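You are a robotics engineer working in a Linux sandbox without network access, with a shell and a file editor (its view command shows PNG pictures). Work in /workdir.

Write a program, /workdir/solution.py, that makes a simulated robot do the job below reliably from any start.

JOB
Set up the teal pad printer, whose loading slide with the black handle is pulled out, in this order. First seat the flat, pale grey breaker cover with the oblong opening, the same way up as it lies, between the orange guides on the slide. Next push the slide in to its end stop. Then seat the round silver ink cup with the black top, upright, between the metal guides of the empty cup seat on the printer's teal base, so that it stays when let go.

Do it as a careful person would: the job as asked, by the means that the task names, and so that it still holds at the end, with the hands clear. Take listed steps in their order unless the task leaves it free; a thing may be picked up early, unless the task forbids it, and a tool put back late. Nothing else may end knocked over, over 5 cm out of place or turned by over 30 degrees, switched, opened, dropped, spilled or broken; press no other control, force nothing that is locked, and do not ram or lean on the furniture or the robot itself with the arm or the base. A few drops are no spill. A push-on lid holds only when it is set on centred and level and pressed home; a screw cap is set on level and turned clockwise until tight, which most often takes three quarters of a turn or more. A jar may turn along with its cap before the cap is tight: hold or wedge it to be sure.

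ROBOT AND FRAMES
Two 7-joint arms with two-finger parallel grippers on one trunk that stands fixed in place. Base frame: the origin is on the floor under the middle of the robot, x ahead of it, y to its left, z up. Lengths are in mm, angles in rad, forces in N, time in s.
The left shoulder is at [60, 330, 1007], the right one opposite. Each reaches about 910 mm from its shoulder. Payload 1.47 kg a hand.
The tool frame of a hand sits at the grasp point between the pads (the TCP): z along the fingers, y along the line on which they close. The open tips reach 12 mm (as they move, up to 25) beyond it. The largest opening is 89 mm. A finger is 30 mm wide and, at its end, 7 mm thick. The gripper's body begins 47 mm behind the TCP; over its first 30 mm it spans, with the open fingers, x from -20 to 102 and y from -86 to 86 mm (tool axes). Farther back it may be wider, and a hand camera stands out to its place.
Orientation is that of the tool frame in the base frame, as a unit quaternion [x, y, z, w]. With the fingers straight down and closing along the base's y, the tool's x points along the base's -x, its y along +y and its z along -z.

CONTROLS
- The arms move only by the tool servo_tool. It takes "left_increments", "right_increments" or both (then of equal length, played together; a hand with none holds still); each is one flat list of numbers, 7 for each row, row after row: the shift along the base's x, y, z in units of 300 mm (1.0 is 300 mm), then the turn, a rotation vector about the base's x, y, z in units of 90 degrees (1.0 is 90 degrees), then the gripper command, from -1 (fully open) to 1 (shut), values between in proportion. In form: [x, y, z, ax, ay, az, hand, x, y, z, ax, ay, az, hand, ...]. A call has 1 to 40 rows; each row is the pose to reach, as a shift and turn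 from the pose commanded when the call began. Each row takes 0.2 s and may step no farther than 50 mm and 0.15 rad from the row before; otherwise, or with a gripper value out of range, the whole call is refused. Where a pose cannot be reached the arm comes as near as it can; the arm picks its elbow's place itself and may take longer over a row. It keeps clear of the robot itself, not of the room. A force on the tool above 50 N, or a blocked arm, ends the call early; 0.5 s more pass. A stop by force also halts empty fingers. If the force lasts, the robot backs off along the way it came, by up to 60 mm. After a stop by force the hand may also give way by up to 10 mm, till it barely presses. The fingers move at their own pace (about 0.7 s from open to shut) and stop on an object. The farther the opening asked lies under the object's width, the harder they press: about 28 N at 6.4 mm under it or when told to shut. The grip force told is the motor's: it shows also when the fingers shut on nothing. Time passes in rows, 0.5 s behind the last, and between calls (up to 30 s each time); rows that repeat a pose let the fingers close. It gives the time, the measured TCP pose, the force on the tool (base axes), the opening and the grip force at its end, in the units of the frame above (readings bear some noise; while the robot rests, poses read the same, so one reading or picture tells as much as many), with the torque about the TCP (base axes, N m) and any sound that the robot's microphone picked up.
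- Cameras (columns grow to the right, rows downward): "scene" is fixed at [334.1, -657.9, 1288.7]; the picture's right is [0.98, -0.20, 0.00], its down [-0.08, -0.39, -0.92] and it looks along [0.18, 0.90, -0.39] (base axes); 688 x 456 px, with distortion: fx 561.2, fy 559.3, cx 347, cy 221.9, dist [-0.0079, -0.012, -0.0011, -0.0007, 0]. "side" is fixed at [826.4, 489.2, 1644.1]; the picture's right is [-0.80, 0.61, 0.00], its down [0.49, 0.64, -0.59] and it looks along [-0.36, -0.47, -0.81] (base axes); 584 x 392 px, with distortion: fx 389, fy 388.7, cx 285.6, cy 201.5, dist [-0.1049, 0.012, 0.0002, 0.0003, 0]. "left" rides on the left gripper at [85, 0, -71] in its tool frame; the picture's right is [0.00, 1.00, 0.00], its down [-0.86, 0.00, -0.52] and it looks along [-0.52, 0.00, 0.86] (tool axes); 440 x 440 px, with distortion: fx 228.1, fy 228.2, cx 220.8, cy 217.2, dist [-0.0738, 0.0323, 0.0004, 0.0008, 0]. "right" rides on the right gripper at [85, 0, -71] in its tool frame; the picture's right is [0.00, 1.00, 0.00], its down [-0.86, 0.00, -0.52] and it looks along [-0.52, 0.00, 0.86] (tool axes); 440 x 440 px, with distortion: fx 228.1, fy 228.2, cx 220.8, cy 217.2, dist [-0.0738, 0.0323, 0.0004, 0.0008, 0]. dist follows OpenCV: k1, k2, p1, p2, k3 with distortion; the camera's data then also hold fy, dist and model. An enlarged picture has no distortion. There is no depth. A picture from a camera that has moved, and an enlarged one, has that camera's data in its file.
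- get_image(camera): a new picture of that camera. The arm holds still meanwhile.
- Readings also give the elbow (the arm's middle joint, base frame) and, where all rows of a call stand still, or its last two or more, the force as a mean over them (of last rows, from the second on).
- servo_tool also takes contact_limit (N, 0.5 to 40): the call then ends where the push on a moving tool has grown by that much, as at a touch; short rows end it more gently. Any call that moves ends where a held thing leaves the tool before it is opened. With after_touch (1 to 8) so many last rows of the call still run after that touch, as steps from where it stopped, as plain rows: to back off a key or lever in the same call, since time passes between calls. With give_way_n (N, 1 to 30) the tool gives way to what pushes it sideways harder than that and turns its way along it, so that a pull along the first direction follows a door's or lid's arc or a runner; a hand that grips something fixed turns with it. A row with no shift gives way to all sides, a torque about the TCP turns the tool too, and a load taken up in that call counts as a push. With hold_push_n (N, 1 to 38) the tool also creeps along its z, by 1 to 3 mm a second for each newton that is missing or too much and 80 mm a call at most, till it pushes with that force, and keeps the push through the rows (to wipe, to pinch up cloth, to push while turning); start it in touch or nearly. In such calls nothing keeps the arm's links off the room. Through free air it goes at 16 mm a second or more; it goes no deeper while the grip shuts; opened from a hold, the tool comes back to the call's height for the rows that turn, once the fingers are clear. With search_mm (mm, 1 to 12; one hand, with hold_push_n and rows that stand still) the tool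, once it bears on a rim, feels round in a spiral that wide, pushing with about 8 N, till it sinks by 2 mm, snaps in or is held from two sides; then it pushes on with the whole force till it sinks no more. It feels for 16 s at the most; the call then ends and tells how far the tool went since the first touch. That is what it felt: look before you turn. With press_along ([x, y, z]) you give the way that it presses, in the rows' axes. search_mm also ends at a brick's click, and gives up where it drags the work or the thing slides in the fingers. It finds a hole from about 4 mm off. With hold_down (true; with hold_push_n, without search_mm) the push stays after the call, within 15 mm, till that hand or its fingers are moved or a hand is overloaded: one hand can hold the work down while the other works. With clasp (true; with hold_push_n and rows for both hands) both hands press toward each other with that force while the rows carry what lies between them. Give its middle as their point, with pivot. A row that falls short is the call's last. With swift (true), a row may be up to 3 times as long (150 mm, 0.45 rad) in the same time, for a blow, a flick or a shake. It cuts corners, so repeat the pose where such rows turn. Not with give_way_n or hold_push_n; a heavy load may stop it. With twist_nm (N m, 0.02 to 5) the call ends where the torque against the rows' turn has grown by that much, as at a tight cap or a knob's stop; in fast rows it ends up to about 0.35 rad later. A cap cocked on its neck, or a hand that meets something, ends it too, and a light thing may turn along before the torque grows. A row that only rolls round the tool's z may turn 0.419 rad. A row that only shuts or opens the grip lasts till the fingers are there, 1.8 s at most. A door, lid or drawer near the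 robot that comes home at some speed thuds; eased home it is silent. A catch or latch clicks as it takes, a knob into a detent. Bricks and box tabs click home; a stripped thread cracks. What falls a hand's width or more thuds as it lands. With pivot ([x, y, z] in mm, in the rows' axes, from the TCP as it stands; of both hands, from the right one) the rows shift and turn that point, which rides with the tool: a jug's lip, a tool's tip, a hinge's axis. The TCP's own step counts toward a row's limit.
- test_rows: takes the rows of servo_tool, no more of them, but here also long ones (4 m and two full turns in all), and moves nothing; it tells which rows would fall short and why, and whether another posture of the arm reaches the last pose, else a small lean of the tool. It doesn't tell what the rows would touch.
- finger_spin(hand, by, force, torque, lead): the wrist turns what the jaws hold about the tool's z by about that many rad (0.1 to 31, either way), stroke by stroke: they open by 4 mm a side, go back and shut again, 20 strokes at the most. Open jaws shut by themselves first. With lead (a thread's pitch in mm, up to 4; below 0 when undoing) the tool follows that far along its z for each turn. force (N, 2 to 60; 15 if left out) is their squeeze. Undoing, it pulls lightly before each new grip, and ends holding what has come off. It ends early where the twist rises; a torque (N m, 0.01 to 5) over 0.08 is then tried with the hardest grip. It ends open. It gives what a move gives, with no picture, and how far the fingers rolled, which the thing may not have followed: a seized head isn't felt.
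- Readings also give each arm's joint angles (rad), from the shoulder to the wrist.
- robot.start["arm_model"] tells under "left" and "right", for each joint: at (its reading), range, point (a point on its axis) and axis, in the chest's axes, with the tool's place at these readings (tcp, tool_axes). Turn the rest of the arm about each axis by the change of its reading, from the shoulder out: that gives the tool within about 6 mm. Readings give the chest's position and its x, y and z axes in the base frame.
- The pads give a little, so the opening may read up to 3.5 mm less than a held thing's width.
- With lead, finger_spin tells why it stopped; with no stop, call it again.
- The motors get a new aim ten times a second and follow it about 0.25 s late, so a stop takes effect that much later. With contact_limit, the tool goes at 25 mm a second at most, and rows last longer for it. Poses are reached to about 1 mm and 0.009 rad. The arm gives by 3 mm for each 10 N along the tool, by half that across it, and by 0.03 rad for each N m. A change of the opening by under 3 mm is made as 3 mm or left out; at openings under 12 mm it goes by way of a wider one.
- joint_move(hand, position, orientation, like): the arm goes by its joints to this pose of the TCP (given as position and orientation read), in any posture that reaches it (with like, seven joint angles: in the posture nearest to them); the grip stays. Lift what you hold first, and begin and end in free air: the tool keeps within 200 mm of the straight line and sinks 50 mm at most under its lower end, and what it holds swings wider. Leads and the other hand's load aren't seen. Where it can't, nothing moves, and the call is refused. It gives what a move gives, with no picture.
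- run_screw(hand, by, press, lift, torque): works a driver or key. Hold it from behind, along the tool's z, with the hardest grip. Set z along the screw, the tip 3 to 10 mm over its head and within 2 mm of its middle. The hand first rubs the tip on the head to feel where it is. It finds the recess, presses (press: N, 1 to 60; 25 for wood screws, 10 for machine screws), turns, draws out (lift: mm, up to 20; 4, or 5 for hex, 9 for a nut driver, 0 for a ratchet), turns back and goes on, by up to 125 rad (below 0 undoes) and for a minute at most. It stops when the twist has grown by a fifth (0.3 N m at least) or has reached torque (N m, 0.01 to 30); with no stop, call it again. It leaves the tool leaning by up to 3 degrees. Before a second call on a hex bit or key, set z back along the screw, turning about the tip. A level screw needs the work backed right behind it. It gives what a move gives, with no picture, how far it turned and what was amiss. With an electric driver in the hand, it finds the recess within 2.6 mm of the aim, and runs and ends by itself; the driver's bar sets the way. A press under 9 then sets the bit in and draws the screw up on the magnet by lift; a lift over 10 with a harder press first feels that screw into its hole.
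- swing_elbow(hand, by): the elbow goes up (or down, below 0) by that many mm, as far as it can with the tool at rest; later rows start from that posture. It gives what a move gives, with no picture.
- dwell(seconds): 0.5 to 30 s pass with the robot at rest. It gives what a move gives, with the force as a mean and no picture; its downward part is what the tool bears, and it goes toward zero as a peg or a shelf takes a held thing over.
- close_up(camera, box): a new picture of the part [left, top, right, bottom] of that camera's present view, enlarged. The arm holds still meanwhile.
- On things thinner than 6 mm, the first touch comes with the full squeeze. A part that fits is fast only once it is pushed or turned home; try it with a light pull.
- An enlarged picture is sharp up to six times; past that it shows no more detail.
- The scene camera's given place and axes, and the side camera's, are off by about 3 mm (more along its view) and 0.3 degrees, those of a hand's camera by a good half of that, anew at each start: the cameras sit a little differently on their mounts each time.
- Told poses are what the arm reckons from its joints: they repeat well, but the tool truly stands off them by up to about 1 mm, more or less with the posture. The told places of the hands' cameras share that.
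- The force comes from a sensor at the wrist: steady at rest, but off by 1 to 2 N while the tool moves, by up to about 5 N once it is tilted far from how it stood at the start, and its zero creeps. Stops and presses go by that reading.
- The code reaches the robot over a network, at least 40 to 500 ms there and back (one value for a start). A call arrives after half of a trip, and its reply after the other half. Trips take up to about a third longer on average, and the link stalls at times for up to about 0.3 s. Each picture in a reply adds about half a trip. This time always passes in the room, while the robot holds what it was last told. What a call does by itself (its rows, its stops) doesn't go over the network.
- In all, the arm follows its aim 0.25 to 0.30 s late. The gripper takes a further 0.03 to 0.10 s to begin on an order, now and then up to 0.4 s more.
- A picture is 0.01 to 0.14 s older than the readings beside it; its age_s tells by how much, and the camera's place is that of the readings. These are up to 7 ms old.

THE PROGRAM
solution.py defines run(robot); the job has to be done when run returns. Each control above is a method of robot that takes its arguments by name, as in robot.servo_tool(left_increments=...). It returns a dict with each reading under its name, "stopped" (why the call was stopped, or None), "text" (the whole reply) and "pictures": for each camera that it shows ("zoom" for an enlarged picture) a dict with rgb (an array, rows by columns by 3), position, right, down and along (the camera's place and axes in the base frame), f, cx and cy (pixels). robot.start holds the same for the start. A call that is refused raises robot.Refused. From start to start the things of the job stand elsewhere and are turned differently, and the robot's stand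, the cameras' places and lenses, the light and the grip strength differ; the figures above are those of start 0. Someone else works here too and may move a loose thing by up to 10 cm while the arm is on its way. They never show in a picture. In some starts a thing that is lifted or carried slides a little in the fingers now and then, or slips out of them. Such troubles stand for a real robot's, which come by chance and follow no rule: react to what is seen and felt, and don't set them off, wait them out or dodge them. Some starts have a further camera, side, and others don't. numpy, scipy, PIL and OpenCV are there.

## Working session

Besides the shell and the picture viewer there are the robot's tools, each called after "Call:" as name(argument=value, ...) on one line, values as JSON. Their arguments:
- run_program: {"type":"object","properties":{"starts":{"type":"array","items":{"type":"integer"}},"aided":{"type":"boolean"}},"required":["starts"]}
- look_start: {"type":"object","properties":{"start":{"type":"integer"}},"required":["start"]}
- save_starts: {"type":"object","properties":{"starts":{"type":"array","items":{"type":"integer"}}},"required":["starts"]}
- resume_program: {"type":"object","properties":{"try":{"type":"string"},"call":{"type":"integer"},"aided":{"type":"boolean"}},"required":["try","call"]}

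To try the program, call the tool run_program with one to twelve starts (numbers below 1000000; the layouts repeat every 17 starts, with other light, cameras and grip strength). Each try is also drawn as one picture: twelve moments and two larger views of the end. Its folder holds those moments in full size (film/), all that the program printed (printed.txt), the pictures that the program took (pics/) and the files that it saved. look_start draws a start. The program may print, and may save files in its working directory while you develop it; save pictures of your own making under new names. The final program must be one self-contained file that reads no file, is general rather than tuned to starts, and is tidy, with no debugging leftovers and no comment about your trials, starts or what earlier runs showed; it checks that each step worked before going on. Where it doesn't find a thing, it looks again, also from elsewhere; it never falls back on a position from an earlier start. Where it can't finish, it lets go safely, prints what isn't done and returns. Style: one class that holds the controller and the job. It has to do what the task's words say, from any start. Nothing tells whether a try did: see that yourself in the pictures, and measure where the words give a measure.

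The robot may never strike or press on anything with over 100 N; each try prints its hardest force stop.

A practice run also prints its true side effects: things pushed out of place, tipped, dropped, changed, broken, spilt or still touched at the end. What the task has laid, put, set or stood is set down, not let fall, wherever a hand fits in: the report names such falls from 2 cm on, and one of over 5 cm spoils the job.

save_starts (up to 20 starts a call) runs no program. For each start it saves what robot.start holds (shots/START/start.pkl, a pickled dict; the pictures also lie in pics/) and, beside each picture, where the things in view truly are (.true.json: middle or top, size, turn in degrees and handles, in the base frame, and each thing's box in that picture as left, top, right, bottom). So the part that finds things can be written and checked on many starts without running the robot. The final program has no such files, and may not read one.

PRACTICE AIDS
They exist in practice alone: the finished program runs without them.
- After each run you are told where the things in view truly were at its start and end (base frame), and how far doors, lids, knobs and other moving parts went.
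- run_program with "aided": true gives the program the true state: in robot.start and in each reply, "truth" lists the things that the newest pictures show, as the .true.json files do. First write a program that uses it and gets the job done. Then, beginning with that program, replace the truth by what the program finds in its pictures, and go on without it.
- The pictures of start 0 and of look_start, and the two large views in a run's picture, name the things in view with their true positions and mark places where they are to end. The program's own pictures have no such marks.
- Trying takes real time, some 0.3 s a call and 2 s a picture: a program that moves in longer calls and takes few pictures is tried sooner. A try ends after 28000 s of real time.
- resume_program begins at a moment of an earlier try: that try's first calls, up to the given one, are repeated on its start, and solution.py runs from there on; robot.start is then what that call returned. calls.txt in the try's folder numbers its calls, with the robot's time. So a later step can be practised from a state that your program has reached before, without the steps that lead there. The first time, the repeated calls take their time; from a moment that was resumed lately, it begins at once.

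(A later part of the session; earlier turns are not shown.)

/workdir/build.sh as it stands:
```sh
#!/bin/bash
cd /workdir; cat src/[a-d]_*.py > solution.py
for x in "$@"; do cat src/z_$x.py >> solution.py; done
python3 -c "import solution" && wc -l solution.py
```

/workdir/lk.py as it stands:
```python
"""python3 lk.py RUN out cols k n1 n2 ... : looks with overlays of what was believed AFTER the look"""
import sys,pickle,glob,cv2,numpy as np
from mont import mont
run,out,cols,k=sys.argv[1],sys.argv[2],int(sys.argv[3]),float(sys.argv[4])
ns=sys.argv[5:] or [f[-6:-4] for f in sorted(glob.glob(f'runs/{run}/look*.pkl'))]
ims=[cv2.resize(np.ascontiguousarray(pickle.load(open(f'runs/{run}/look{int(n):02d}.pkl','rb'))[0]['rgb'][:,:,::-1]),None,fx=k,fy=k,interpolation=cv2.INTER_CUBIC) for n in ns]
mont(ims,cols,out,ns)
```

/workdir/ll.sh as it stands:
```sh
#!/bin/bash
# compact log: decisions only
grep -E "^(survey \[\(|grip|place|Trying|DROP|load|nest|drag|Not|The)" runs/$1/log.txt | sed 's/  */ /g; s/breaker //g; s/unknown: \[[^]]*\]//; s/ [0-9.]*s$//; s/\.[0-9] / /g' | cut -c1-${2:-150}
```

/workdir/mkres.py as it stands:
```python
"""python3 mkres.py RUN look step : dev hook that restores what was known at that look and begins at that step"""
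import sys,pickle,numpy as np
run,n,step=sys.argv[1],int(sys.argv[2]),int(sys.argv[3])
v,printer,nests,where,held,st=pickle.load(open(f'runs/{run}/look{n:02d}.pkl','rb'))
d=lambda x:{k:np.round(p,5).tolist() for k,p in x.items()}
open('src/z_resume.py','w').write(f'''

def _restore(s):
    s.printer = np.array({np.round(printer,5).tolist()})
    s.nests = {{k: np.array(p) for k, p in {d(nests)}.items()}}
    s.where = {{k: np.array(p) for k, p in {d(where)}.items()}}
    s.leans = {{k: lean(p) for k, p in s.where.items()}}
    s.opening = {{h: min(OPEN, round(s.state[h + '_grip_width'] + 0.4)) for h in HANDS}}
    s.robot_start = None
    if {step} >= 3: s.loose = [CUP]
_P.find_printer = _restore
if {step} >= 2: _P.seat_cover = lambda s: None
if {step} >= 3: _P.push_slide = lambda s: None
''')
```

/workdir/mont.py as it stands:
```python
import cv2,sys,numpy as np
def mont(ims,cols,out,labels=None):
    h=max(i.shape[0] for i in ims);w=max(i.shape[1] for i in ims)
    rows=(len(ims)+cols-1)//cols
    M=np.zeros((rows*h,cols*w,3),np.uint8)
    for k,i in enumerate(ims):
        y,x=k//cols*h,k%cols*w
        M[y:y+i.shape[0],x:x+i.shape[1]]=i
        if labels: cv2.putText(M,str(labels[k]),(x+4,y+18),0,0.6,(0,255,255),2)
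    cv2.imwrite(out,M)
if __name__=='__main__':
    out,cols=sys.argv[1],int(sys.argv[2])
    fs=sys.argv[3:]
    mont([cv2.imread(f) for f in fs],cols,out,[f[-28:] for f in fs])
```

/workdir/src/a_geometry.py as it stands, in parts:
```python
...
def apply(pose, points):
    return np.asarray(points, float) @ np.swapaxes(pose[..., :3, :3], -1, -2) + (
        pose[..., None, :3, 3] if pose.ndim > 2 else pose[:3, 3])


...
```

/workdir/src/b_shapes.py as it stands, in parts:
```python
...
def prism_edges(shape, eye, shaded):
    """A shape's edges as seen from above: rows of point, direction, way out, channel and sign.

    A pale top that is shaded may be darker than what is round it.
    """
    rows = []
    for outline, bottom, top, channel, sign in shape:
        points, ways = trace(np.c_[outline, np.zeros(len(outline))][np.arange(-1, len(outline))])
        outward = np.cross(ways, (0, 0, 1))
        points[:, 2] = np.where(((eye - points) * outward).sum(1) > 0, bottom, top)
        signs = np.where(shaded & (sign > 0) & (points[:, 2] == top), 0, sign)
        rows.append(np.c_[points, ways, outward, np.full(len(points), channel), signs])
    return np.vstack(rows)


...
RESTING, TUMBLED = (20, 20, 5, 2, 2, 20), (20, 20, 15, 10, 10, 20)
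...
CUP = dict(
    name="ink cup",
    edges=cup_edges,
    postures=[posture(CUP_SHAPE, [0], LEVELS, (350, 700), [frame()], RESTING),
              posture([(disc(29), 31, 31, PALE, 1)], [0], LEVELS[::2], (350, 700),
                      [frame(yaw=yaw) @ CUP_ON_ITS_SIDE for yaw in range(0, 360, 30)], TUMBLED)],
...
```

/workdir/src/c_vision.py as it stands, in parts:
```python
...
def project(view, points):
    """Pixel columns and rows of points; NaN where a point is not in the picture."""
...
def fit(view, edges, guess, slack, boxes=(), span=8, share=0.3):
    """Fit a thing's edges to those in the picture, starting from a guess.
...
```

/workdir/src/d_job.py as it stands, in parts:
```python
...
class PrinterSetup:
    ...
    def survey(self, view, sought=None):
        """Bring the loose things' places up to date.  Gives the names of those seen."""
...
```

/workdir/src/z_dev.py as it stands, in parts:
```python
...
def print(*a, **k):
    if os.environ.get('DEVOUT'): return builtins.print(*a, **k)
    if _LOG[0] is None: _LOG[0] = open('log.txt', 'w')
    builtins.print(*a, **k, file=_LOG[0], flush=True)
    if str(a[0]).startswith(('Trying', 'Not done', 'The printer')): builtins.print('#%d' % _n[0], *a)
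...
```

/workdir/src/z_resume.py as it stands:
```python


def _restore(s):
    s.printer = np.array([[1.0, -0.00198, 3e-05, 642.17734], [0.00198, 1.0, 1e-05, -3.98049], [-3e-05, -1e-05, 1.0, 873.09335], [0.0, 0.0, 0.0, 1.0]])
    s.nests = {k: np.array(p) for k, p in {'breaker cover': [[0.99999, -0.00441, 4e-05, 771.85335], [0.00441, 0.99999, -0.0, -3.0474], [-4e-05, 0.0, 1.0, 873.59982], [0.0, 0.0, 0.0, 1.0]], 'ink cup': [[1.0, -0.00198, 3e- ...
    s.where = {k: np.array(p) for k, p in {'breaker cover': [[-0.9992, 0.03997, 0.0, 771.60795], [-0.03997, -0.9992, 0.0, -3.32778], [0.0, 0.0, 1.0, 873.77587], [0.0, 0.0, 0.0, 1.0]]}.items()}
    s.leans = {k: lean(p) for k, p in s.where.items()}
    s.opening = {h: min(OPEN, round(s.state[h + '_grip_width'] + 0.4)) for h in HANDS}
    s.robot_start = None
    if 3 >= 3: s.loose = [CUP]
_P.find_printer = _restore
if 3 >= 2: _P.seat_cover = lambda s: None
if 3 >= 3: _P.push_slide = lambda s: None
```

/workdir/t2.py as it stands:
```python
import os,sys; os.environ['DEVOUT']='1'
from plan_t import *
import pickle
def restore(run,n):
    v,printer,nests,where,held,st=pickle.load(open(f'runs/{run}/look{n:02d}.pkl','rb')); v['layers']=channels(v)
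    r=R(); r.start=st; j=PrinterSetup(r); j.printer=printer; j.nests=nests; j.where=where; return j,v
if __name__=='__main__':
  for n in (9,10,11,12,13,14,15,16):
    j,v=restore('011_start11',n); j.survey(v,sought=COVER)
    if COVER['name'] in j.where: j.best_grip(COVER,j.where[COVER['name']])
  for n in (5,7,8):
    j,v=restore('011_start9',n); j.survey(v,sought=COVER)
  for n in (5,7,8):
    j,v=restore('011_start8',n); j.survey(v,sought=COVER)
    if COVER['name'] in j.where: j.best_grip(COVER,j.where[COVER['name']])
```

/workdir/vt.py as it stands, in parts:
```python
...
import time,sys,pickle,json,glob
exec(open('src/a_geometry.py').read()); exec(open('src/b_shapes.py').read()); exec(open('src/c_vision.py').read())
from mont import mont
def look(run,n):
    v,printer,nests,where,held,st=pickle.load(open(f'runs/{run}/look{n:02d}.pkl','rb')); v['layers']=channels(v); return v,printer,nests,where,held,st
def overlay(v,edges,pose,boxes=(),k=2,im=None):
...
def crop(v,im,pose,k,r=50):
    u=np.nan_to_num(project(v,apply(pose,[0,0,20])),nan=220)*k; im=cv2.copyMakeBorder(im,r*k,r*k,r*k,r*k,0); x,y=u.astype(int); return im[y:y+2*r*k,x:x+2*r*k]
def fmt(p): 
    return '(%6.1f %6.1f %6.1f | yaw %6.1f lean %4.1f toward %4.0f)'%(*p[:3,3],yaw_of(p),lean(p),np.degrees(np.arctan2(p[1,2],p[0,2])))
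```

Call:
resume_program(try="012_start7", call=55)

```text
start 7: the program ran to its end; ended at 358 s after 67 calls; force stops 0; side effects: none; picture: runs/014_start7/film.png
truly, at the start (base frame, mm): blank breaker cover middle [547.0, -177.0, 830.0], turned 126.0 degrees; pad printer fixture top [640.0, -6.0, 876.0], turned -90.0 degrees; pad printer loading slide middle [605.0, -6.0, 872.0], slid to 130.0 (shut 0.0, open 130.0); ink cup middle [486.0, 224.0, 848.0], turned -66.0 degrees; ink cup seat top [780.0, 200.0, 870.0], turned -90.0 degrees; pad printer power switch middle [675.0, -146.0, 905.0], turned to 0.0 degrees (shut 0.0, open 90.0); pad printer print button middle [681.0, -234.0, 905.0], slid to -0.0 (shut 0.0, open 2.0); pad printer printing pad middle [770.0, 30.0, 1000.0], slid to -0.0 (shut 0.0, open 70.0)
truly, at the end (base frame, mm): blank breaker cover middle [769.0, -6.0, 886.0], turned -178.0 degrees; pad printer loading slide middle [735.0, -6.0, 872.0], slid to -0.0 (shut 0.0, open 130.0); ink cup middle [779.0, 199.0, 898.0], turned 25.0 degrees; ink cup seat top [780.0, 200.0, 870.0], turned -90.0 degrees; lens cloth middle [554.0, 498.0, 821.0], its own corners [[476.0, 561.0, 824.0], [491.0, 424.0, 821.0], [628.0, 436.0, 824.0], [613.0, 573.0, 821.0]], 100% lying open; pad printer print button middle [681.0, -234.0, 905.0], slid to -0.0 (shut 0.0, open 2.0); pad printer power switch middle [675.0, -146.0, 905.0], turned to 0.0 degrees (shut 0.0, open 90.0); thirty-two amp unmarked breaker handle middle [741.0, 309.0, 893.0], turned to -18.0 degrees (shut -18.0, open 18.0); hundred twenty-five amp unmarked breaker handle middle [741.0, 419.0, 893.0], turned to -18.0 degrees (shut -18.0, open 18.0)
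truly, parts that move: pad printer loading slide slides from 0 (shut) to 130 (open) mm: 130 at the start, -0 to 130 on the way, -0 at the end; pad printer power switch turns from 0 (shut) to 90 (open) degrees: 0 at the start, 0 to 0 on the way, 0 at the end; pad printer print button slides from 0 (shut) to 2 (open) mm: -0 at the start, -0 to -0 on the way, -0 at the end; pad printer printing pad slides from 0 (shut) to 70 (open) mm: -0 at the start, -0 to -0 on the way, -0 at the end; thirty-two amp unmarked breaker handle turns from -18 (shut) to 18 (open) degrees: -18 at the start, -18 to -18 on the way, -18 at the end; hundred twenty-five amp unmarked breaker handle turns from -18 (shut) to 18 (open) degrees: -18 at the start, -18 to -18 on the way, -18 at the end; sixty-three amp breaker handle turns from -18 (shut) to 18 (open) degrees: -18 at the start, -18 to -18 on the way, -18 at the end
#18 Trying to seat the ink cup: the ink cup is not between the fingers
#67 The printer is set up.
```

```bash
cd /workdir && ./ll.sh 014_start7 160; python3 lk.py 014_start7 v/a.png 5 0.9
```

```text
survey [('ink cup', '( 493 320 847 | 45 lean 94 to -127)', 94.8)]  K[13 | 98 98 98 98 65 59]
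grip 126 left ( -6 0 38 | f -0 t 55.0) ( 470 290 849 | f-127 t 39.8)
survey [('ink cup', '( 495 318 852 | 45 lean 94 to -128)', 94.8)]  K[84]
grip 79 left ( 0 0 38 | f -0 t 45.0) ( 472 288 848 | f-127 t 49.8)
survey [('ink cup', '( 496 319 852 | 45 lean 95 to -129)', 95.3)]  K[67 22 38 33 30 33 38 23 28]
grip 77 left ( 0 0 38 | f -0 t 45.0) ( 472 289 849 | f-128 t 50.3)
Trying to seat the ink cup: the ink cup is not between the fingers
survey [('ink cup', '( 493 323 850 | 55 lean 95 to -127)', 95.7)]  K[- | 71 49 43 42 40 40]
grip 107 left ( 0 0 38 | f -0 t 30.0) ( 470 293 846 | f-127 t 65.7)
survey [('ink cup', '( 492 322 850 | 54 lean 94 to -127)', 94.7)]  K[- | 76 43 42 42 40 39]
grip 91 left ( 0 0 38 | f -0 t 30.0) ( 469 292 847 | f-127 t 64.7)
survey [('ink cup', '( 493 321 847 | 45 lean 94 to -127)', 94.9)]  K[14 | 97 97 96 96 61 45]
grip 126 left ( -6 0 38 | f -0 t 55.0) ( 470 290 849 | f-127 t 39.9)
survey [('ink cup', '( 498 322 846 | -49 lean 89 to -128)', 89.9)]  K[91]
grip 95 left ( -6 0 38 | f -0 t 55.0) ( 474 292 852 | f-128 t 34.9)
survey [('ink cup', '( 495 319 850 | 36 lean 92 to -128)', 92.3)]  K[63 20 28 13 26 18 18 - 15]
place ( 781 202 867 | 15.1) True
load ( 782 205 884 | 15 lean 2 to 7) in tool [-30 -1 25.6] K[96 | 96 96 96 88 85 84]
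nest True ( 781 201 868 | 0.4) S[60]
place ( 781 201 868 | 15.4) True
survey [('ink cup', '( 783 202 866 | 14.5)', 1.8)]  K[88]
nest True ( 781 202 868 | 0.4) S[90]
The printer is set up.
```

View /workdir/v/a.png

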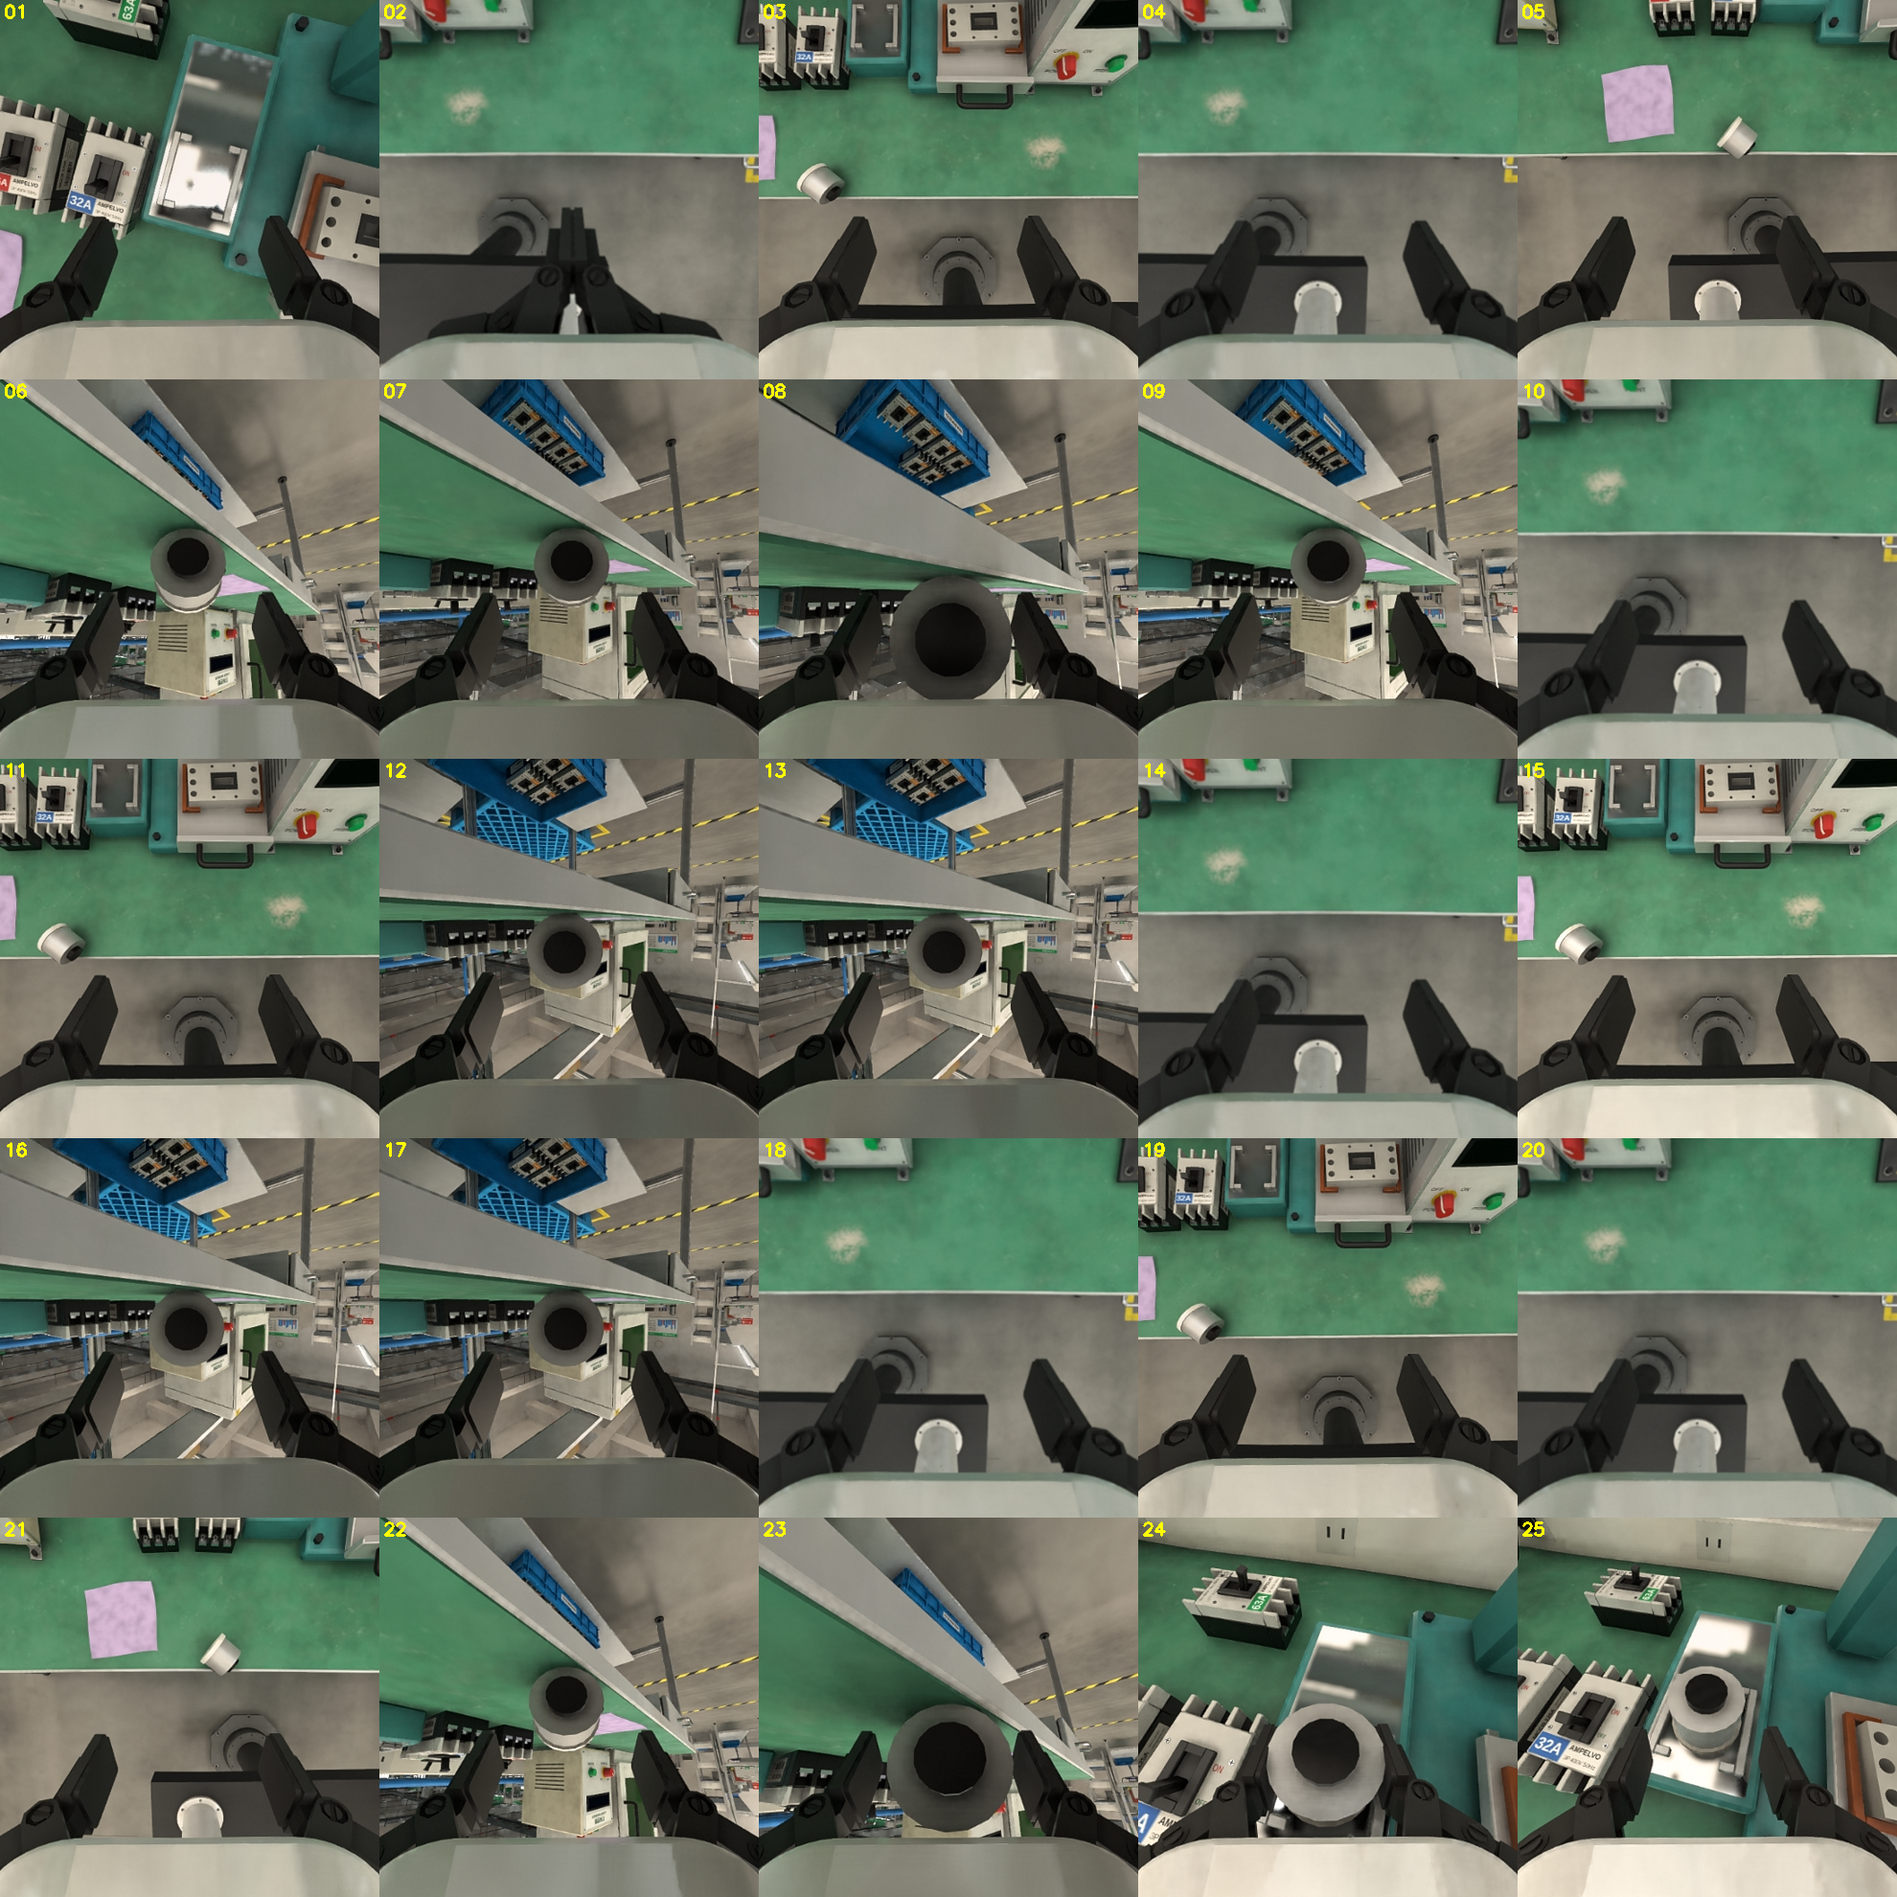

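```bash
cd /workdir && cat > t3.py <<'E'
from vt import *
ims=[]
g=look('014_start7',7)[3]['ink cup']
for n in (6,7,8,12,16,23):
    v,printer,nests,where,held,st=look('014_start7',n)
    p,s=fit(v,cup_edges,g,RESTING); print(n,fmt(p),s, apply(inv(p),v['position']).round())
    ims.append(cv2.resize(crop(v,overlay(v,cup_edges,p,k=3,im=cv2.resize(np.ascontiguousarray((255*(v['rgb'][:,:,::-1]/255.)**.6).astype(np.uint8)),None,fx=3,fy=3,interpolation=cv2.INTER_CUBIC)),p,3,r=100),(600,600)))
    u=project(v,apply(p,[0,0,56])).astype(int); print(v['layers'][0][u[1]:u[1]+60,u[0]].round().astype(int))
mont(ims,3,'v/a.png')
E
python3 t3.py
```

```text
6 ( 495.2  318.8  852.1 | yaw   45.5 lean 94.8 toward -128) 0.8483470682959174 [-68.  -2. 188.]
[ 17  17  17  17  17  16  17  17  16  17  16  16  16  17  16  17  18  17
  16  16  16  15  15  17  29  38  38  39  44  51  55  59  64  72  77  81
  83  85  87  87  89  90  91  93  94  93  93  92  94 126 193 208 208 209
 209 208 208 208 207 206]
7 ( 496.0  319.1  852.6 | yaw   45.4 lean 95.3 toward -129) 0.6777613460843274 [-42.   4. 198.]
[ 15  15  14  13  12  12  12  13  12  11  12  13  13  14  12  12  12  13
  13  13  13  13  12  12  12  23  50  60  54  54  55  56  59  65  69  73
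  75  77  79  81  83  84  84  84  85  85  85  86 105 174 211 199 149 116
 114 131 159 152 147 147]
8 ( 495.4  319.6  852.1 | yaw   44.2 lean 94.3 toward -128) 0.6 [ 12.  -0. 148.]
[17 18 18 17 18 17 17 17 17 17 17 16 15 15 15 14 15 15 15 14 13 12 12 10
 11 11 10  9  9  9  8  8  8  8  7  7  7  7  7  7  6  6  6  8 22 40 44 43
 44 46 46 47 48 49 49 50 51 52 53 54]
12 ( 496.1  319.7  853.0 | yaw   44.9 lean 94.6 toward -128) 0.6148148148148148 [ 10.  -3. 202.]
[ 18  19  18  19  20  19  19  19  18  18  19  18  18  18  18  18  18  18
  18  19  21  20  19  19  22  37  65  78  80  82  87  91  95  99 102 104
 105 107 110 112 114 115 116 121 137 148 150 151 153 166 190 165 152 149
 149 151 150 149 147 147]
16 ( 496.4  319.2  852.9 | yaw   44.0 lean 94.5 toward -129) 0.6222222222222222 [  5.  -0. 202.]
[ 19  19  19  19  19  20  21  20  20  20  20  20  20  21  21  21  20  20
  20  21  22  22  22  21  21  32  65  78  80  83  85  90  94  98 102 105
 106 107 108 110 111 112 113 116 127 148 159 159 159 159 161 164 165 164
 162 170 191 178 164 161]
23 ( 494.7  319.4  851.8 | yaw   45.4 lean 94.7 toward -128) 0.6148148148148148 [-22.  -1. 142.]
[16 17 18 18 18 17 17 17 16 15 15 15 15 16 17 17 16 16 16 16 16 17 17 16
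 15 15 15 15 16 16 15 15 15 15 14 14 14 14 14 14 14 14 15 13 12 21 57 83
 60 40 38 39 40 41 43 45 47 50 52 52]
```

View /workdir/v/a.png

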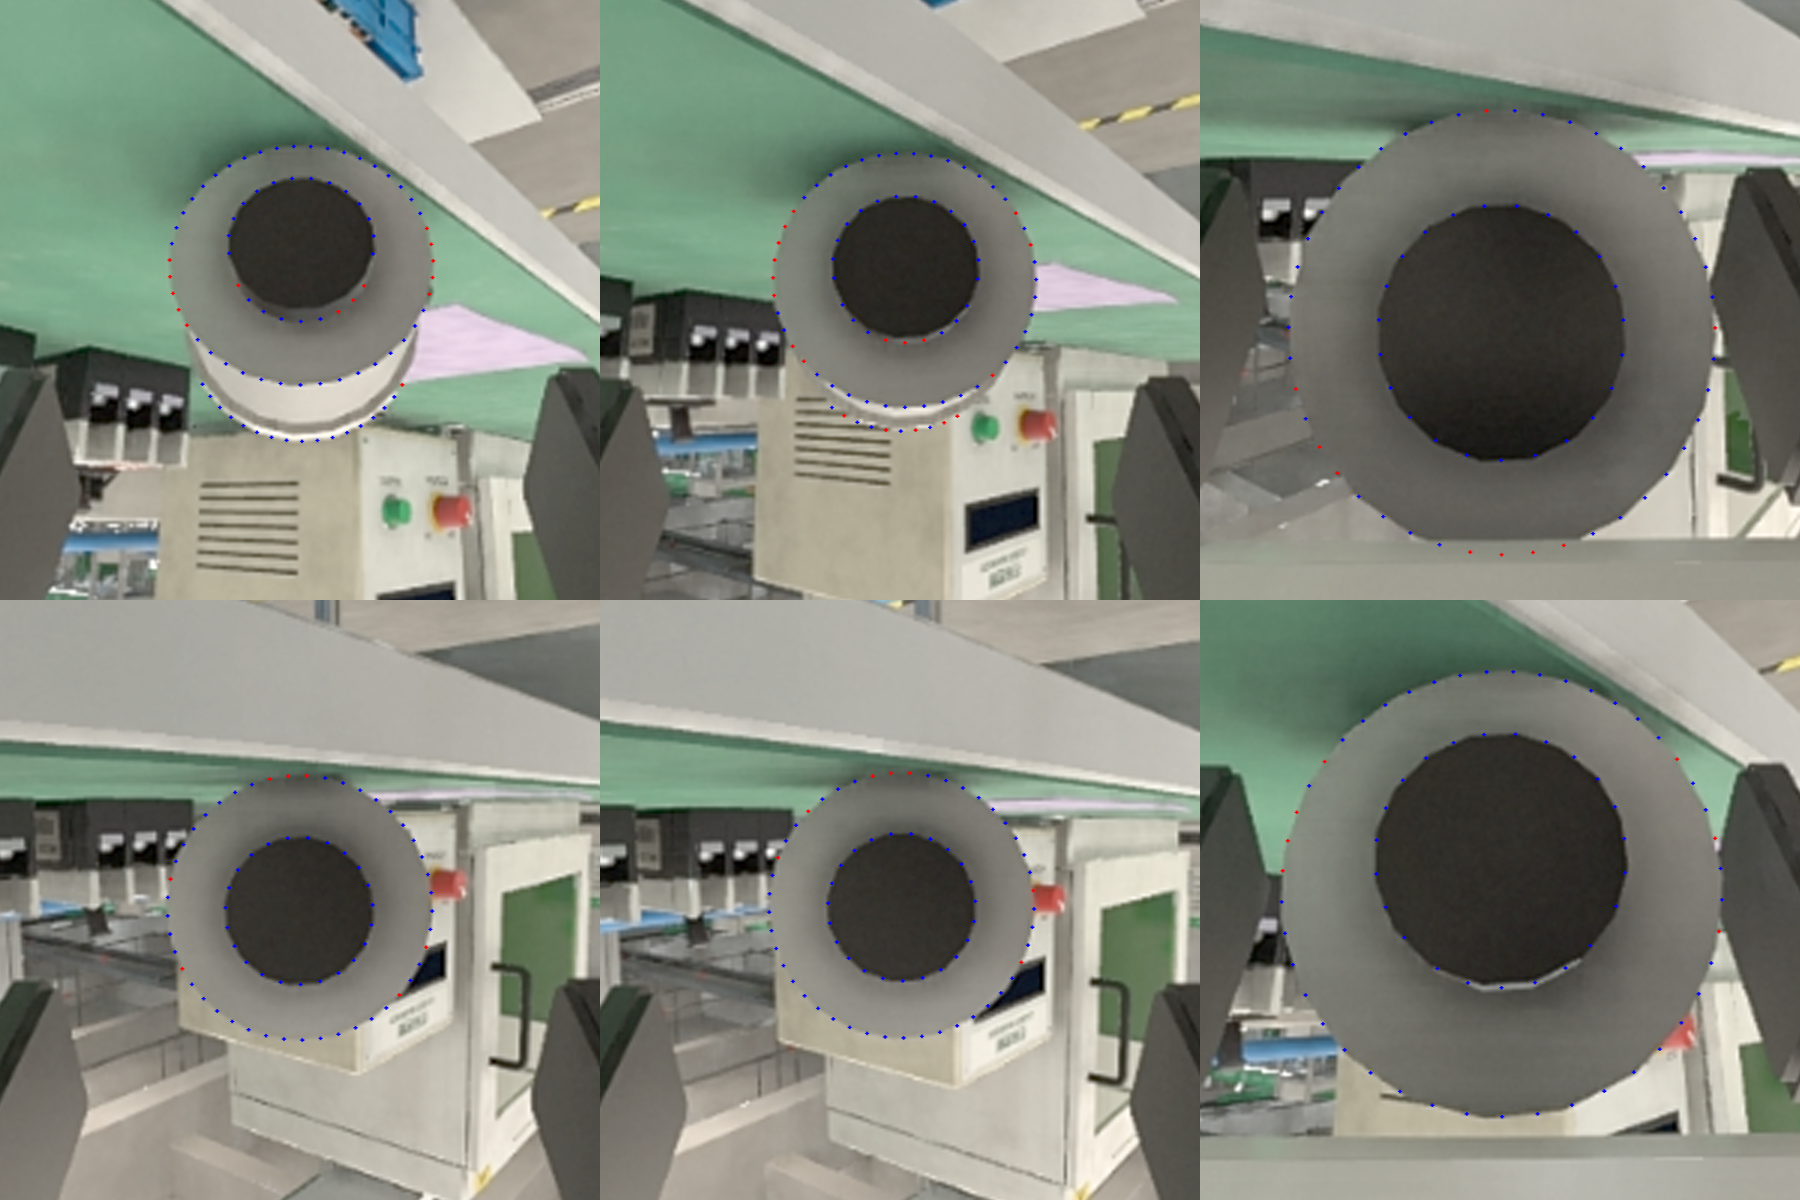

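```bash
cd /workdir && cat > ed.py <<'E'
B='src/b_shapes.py'; C='src/c_vision.py'; D='src/d_job.py'; A='src/a_geometry.py'
def sub(f,a,b,n=1):
    s=open(f).read(); assert s.count(a)>=1,(f,a); open(f,'w').write(s.replace(a,b) if n==0 else s.replace(a,b,n))
E
python3 - <<'E'
from ed import *
sub(B,'''        signs = np.where(shaded & (sign > 0) & (points[:, 2] == top), 0, sign)
        rows.append(np.c_[points, ways, outward, np.full(len(points), channel), signs])
''','''        rows.append(np.c_[points, ways, outward, np.full((len(points), 2), (channel, min(sign, not shaded)))])
''')
sub(B,'A pale top that is shaded may be','A pale thing that is shaded may be')
E
./build.sh dev; python3 t3.py | grep yaw
cat > t5.py <<'E'
from t2 import *
import sys
run=sys.argv[1]
for n in map(int,sys.argv[2:]):
    j,v=restore(run,n); j.where.pop('ink cup',None); j.loose=[CUP]; print(n,end=' '); j.survey(v,sought=CUP)
E
python3 t5.py 014_start7 1 2 3 4 5 6 9 10 11 12 15 19 21 22 24 25
```

```text
1138 solution.py
6 ( 496.5  318.6  851.4 | yaw   43.2 lean 94.2 toward -129) 0.8064861012116893 [-66.   2. 190.]
7 ( 496.4  319.2  851.8 | yaw   43.8 lean 94.5 toward -129) 0.7741545893719807 [-39.   5. 199.]
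8 ( 495.4  319.6  852.1 | yaw   44.2 lean 94.3 toward -128) 0.9 [ 12.  -0. 148.]
12 ( 496.1  319.7  853.0 | yaw   44.9 lean 94.6 toward -128) 0.9222222222222223 [ 10.  -3. 202.]
16 ( 496.4  319.2  852.9 | yaw   44.0 lean 94.5 toward -129) 0.9333333333333333 [  5.  -0. 202.]
23 ( 494.7  319.4  851.8 | yaw   45.4 lean 94.7 toward -128) 0.9222222222222223 [-22.  -1. 142.]
1 survey [] unknown: ['ink cup']  K[24 | 65 50 40 39 39 36] 0.7s
2 survey [] unknown: ['ink cup']  K[11 | 61 42 40 39 39 38] 0.9s
3 survey [] unknown: ['ink cup']  K[- | 42 39 39 39 39 39] 1.0s
4 survey [] unknown: ['ink cup']  K[15 | 64 50 43 40 40 40] 0.8s
5 survey [('ink cup', '( 493.6  320.7  847.0 |   45.9 lean 94.8 to -127)', 94.8)] unknown: []  K[13 | 98 98 98 98 65 59] 0.9s
6 survey [] unknown: ['ink cup']  K[24 | 50 48 47 46 45 43] 1.1s
9 survey [] unknown: ['ink cup']  K[32 | 59 51 49 45 43 43] 1.1s
10 survey [] unknown: ['ink cup']  K[14 | 56 45 44 40 39 38] 0.8s
11 survey [('ink cup', '( 493.2  323.3  850.0 |   55.0 lean 95.7 to -127)', 95.7)] unknown: []  K[- | 71 49 43 43 42 40] 1.0s
12 survey [] unknown: ['ink cup']  K[43 | 57 55 52 50 48 47] 1.1s
15 survey [('ink cup', '( 492.6  322.4  850.9 |   54.8 lean 94.7 to -127)', 94.7)] unknown: []  K[- | 76 44 43 42 42 40] 1.0s
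19 survey [] unknown: ['ink cup']  K[- | 46 43 40 39 37 37] 1.0s
21 survey [('ink cup', '( 493.4  321.1  847.1 |   45.9 lean 94.9 to -127)', 94.9)] unknown: []  K[14 | 97 97 96 96 61 45] 1.1s
22 survey [] unknown: ['ink cup']  K[34 | 50 47 45 43 42 42] 1.2s
24 survey [] unknown: ['ink cup']  K[94 | 39 39 37 36 33 32] 1.0s
25 survey [('ink cup', '( 783.6  201.3  866.9 |    0.1)', 1.7)] unknown: []  K[32 92 91 12 25 - 7 18] 0.2s
```

```bash
cd /workdir && head -60 runs/011_start8/log.txt | cut -c1-150; python3 lk.py 011_start8 v/a.png 4 1 1 2 3 4 5 6 7 8
```

```text
  #1   4.9s r n21 ( 374.4 -288.5 1142.6 | f  60.2 t 16.9) err 0.5 0.006  w88.9 F [0.1, 0.0, 0.3] J [0.4, -0.7, -0.3, 2.2, 0.1, 1.5, -0.9] e1266  
  #2   7.7s r n11 ( 380.2 -360.0 1129.7 | f  -0.2 t 25.0) err 0.4 0.005  w88.9 F [0.5, -0.3, 0.1] J [-0.0, -0.9, -0.1, 2.4, -0.0, 1.2, -0.1] e1234  
  #3  12.6s l n21 ( 417.3  116.6 1121.3 | f -67.8 t 21.7) err 0.8 0.007  w88.9 F [0.2, 0.3, -0.4] J [1.1, -0.5, -0.5, 2.1, -0.0, 1.2, -0.6] e1283  
  #4  15.9s l n13 ( 419.7   59.6 1109.4 | f   0.1 t 35.4) err 0.8 0.007  w88.9 F [0.4, 0.1, -1.1] J [0.6, -0.4, 0.2, 2.2, -0.4, 0.9, 1.0] e1294  
  #5 look 1 left
survey [('breaker cover', '( 562.2 -129.9  816.1 |  177.2)', 1.4), ('ink cup', '( 575.0  228.5  815.7 |   -0.0)', 1.0)] unknown: []  G[81 83 29 28 41 
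route left [('( 570.9   62.9  980.6 | f   0.1 t 40.0)', 76)] 0.1s
  #6  22.9s l n6 ( 571.0   63.1  980.7 | f   0.1 t 39.9) err 0.2 0.004  w88.9 F [0.4, -0.1, -1.1] J [0.4, 0.0, 0.1, 2.2, -0.9, 0.5, 1.2] e1297  
  #7 look 2 left
nest True ( 640.2   -6.9  871.6 |    0.0)  G[78]
survey [('breaker cover', '( 562.7 -127.9  817.9 |  176.8)', 0.3), ('ink cup', '( 574.7  228.8  815.2 |   -0.0)', 0.7)] unknown: []  C[98] K[98] 0.0s
grip 90 right (  -0.0   -4.6   24.4 | f  90.0 t 15.0) ( 562.5 -132.5  842.3 | f  86.8 t 15.0) 1.0s
route left [('( 380.0  360.0 1130.0 | f  -0.0 t 25.0)', 75)] 0.1s
  #8  27.1s l n11 ( 379.9  359.2 1130.1 | f   0.1 t 24.8) err 0.8 0.004  w88.9 F [0.2, -0.1, -1.0] J [0.4, -0.9, -0.3, 2.4, -0.3, 1.2, 0.2] e1219  
route right [('( 561.4 -150.5  909.9 | f  86.8 t 15.0)', 38)] 0.1s
  #9  31.0s r n16 ( 561.6 -150.6  910.0 | f  86.5 t 14.9) err 0.2 0.006  w88.9 F [0.0, -0.1, -0.3] J [0.5, 0.2, -0.3, 2.0, 0.4, 0.9, -1.5] e1281  
  #10 look 3 right
survey [('breaker cover', '( 562.1 -124.4  822.3 |  176.4)', 0.3)] unknown: []  C[100] K[-] 0.0s
grip 78 right (  -0.0   -4.6   24.4 | f  90.0 t 15.0) ( 561.8 -128.9  846.7 | f  86.4 t 15.0) 1.0s
  #11  33.3s r n2 ( 560.5 -147.0  914.6 | f  86.5 t 14.9) err 0.4 0.002  w88.9 F [0.2, -0.2, 0.2] J [0.5, 0.2, -0.2, 2.0, 0.4, 0.9, -1.5] e1282  
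  #12  37.8s r n19 ( 562.7 -129.8  849.3 | f  86.3 t 15.1) err 2.9 0.009 4 w89.3 F [0.0, -1.5, 3.3] J [0.5, 0.3, -0.2, 2.0, 0.5, 0.7, -1.5] e1267  
  #13 look 4 right
survey [] unknown: ['breaker cover']  C[8 14 17 - - 17 12 - 10] K[-] 1.3s
  #14  41.7s r n9 ( 559.7 -147.7  914.8 | f  86.4 t 15.0) err 2.4 0.007  w88.9 F [0.3, -0.3, -0.3] J [0.5, 0.2, -0.2, 2.0, 0.4, 0.9, -1.5] e1282  
Trying to seat the breaker cover: the breaker cover is not between the fingers
  #15 look 5 right
survey [] unknown: ['breaker cover']  C[5 | 40 37 34 32 31 25] K[-] 3.4s
  #16 look 6 left
survey [('ink cup', '( 574.6  226.6  815.9 |   -0.0)', 0.5)] unknown: ['breaker cover']  C[21 | 34 33 33 32 32 32] K[97] 4.1s
route right [('( 380.0 -360.0 1130.0 | f  -0.0 t 25.0)', 36)] 0.1s
  #17  53.5s r n16 ( 380.2 -359.8 1129.9 | f  -0.1 t 25.2) err 0.3 0.004  w88.9 F [0.7, -0.4, -0.1] J [-0.0, -0.9, -0.1, 2.4, -0.0, 1.2, -0.1] e1233  
route left [('( 420.0   60.0 1110.0 | f  -0.0 t 35.0)', 211)] 0.1s
  #18  56.0s l n9 ( 419.4   60.2 1109.6 | f   0.1 t 35.2) err 0.7 0.006  w88.9 F [0.7, 0.0, -1.2] J [0.4, -0.5, 0.3, 2.3, -0.3, 0.9, 0.9] e1292  
  #19 look 7 left
survey [('ink cup', '( 575.2  227.9  816.0 |   -0.0)', 0.6)] unknown: ['breaker cover']  C[57 | 63 56 53 47 46 46] K[99] 3.9s
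route left [('( 380.0  360.0 1130.0 | f  -0.0 t 25.0)', 211)] 0.1s
  #20  62.6s l n9 ( 380.2  360.3 1130.7 | f  -0.1 t 24.8) err 0.8 0.004  w88.9 F [0.5, -0.2, -1.0] J [0.4, -0.9, -0.3, 2.4, -0.3, 1.2, 0.2] e1220  
  #21 look 8 right
survey [('breaker cover', '( 605.9  -62.3  830.7 |   -0.6)', 4.2)] unknown: []  C[- | 80 27 25 25 24 23] K[-] 3.8s
Trying to seat the breaker cover: no hand fits round the breaker cover
  #22 look 9 right
survey [('breaker cover', '( 609.1  -60.3  823.7 |   -1.6)', 1.0)] unknown: []  C[- | 87 82 45 43 43 41] K[-] 3.7s
Trying to seat the breaker cover: no hand fits round the breaker cover
  #23 look 10 right
survey [('breaker cover', '( 609.0  -60.7  824.1 |   -1.8)', 1.0)] unknown: []  C[- | 87 83 52 44 43 38] K[-] 3.7s
Trying to seat the breaker cover: no hand fits round the breaker cover
  #24 look 11 right
survey [('breaker cover', '( 608.8  -60.7  824.2 |   -1.8)', 0.9)] unknown: []  C[- | 87 83 51 41 26 25] K[-] 3.6s
Trying to seat the breaker cover: no hand fits round the breaker cover
  #25 look 12 right
survey [('breaker cover', '( 608.8  -60.7  824.1 |   -1.7)', 0.9)] unknown: []  C[- | 87 83 47 45 31 31] K[-] 3.5s
Trying to seat the breaker cover: no hand fits round the breaker cover
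  #26 look 13 right
survey [('breaker cover', '( 609.0  -60.5  824.1 |   -1.6)', 0.9)] unknown: []  C[- | 86 82 51 48 43 32] K[-] 3.9s
Trying to seat the breaker cover: no hand fits round the breaker cover
  #27 look 14 right
survey [('breaker cover', '( 608.9  -60.6  824.1 |   -1.7)', 0.9)] unknown: []  C[- | 87 83 52 49 31 25] K[-] 3.6s
Trying to seat the breaker cover: no hand fits round the breaker cover
Not done: seat the breaker cover; push the slide in; seat the ink cup
```

View /workdir/v/a.png

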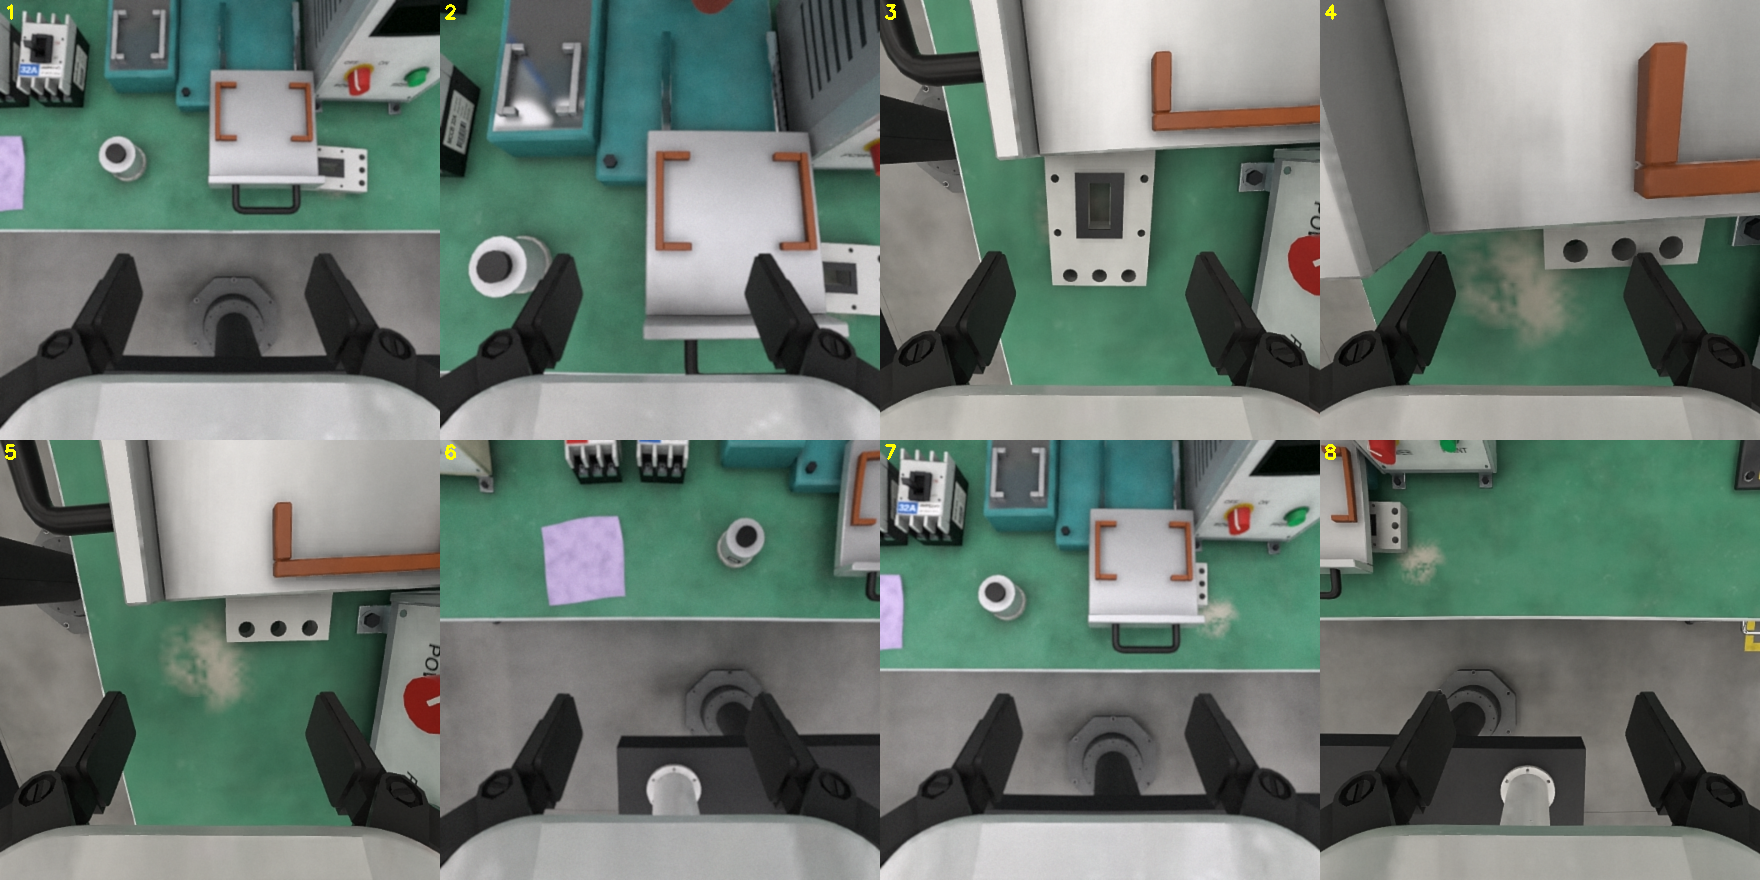

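```bash
cd /workdir && python3 mkres.py 011_start8 5 1 && ./build.sh dev resume
```

```text
1151 solution.py
```

Call:
resume_program(try="011_start8", call=14)

```text
start 8: the program ran to its end; ended at 613 s after 205 calls; force stops 6, the hardest at 52 N; side effects: none; picture: runs/015_start8/film.png
truly, at the start (base frame, mm): blank breaker cover middle [562.0, -128.0, 830.0], turned -4.0 degrees; pad printer fixture top [640.0, -6.0, 876.0], turned -90.0 degrees; pad printer loading slide middle [605.0, -6.0, 872.0], slid to 130.0 (shut 0.0, open 130.0); ink cup middle [575.0, 229.0, 848.0], turned -112.0 degrees; ink cup seat top [780.0, 200.0, 870.0], turned -90.0 degrees; pad printer power switch middle [675.0, -146.0, 905.0], turned to 0.0 degrees (shut 0.0, open 90.0); pad printer print button middle [681.0, -234.0, 905.0], slid to -0.0 (shut 0.0, open 2.0); pad printer printing pad middle [770.0, 30.0, 1000.0], slid to -0.0 (shut 0.0, open 70.0); thirty-two amp unmarked breaker handle middle [741.0, 357.0, 893.0], turned to -18.0 degrees (shut -18.0, open 18.0)
truly, at the end (base frame, mm): blank breaker cover middle [602.0, -63.0, 830.0], turned 0.0 degrees; pad printer fixture top [745.0, -6.0, 876.0], turned -90.0 degrees; pad printer loading slide middle [711.0, -6.0, 872.0], slid to 24.6 (shut 0.0, open 130.0); ink cup middle [575.0, 229.0, 848.0], turned -112.0 degrees; ink cup seat top [780.0, 200.0, 870.0], turned -90.0 degrees; lens cloth middle [554.0, 498.0, 821.0], its own corners [[476.0, 561.0, 824.0], [491.0, 424.0, 821.0], [628.0, 436.0, 824.0], [613.0, 573.0, 821.0]], 100% lying open; pad printer print button middle [681.0, -234.0, 905.0], slid to -0.0 (shut 0.0, open 2.0); pad printer power switch middle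 [675.0, -146.0, 905.0], turned to 0.0 degrees (shut 0.0, open 90.0); thirty-two amp unmarked breaker handle middle [741.0, 357.0, 893.0], turned to -18.0 degrees (shut -18.0, open 18.0); hundred twenty-five amp unmarked breaker handle middle [741.0, 467.0, 893.0], turned to -18.0 degrees (shut -18.0, open 18.0)
truly, parts that move: pad printer loading slide slides from 0 (shut) to 130 (open) mm: 130 at the start, 24.6 to 130 on the way, 24.6 at the end; pad printer power switch turns from 0 (shut) to 90 (open) degrees: 0 at the start, 0 to 0 on the way, 0 at the end; pad printer print button slides from 0 (shut) to 2 (open) mm: -0 at the start, -0 to -0 on the way, -0 at the end; pad printer printing pad slides from 0 (shut) to 70 (open) mm: -0 at the start, -0 to -0 on the way, -0 at the end; thirty-two amp unmarked breaker handle turns from -18 (shut) to 18 (open) degrees: -18 at the start, -18 to -18 on the way, -18 at the end; hundred twenty-five amp unmarked breaker handle turns from -18 (shut) to 18 (open) degrees: -18 at the start, -18 to -18 on the way, -18 at the end
#23 Trying to seat the breaker cover: the breaker cover is nowhere to be seen
#69 Trying to seat the breaker cover: the breaker cover is not in its place yet
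#108 Trying to seat the breaker cover: the breaker cover is not in its place yet
#161 Trying to seat the breaker cover: the breaker cover is not in its place yet
#174 Trying to seat the breaker cover: the right arm fell short
#181 Trying to seat the breaker cover: the right arm fell short
#188 Trying to seat the breaker cover: the right arm fell short
#204 Trying to seat the breaker cover: the right arm fell short
#205 Not done: seat the breaker cover; push the slide in; seat the ink cup
```

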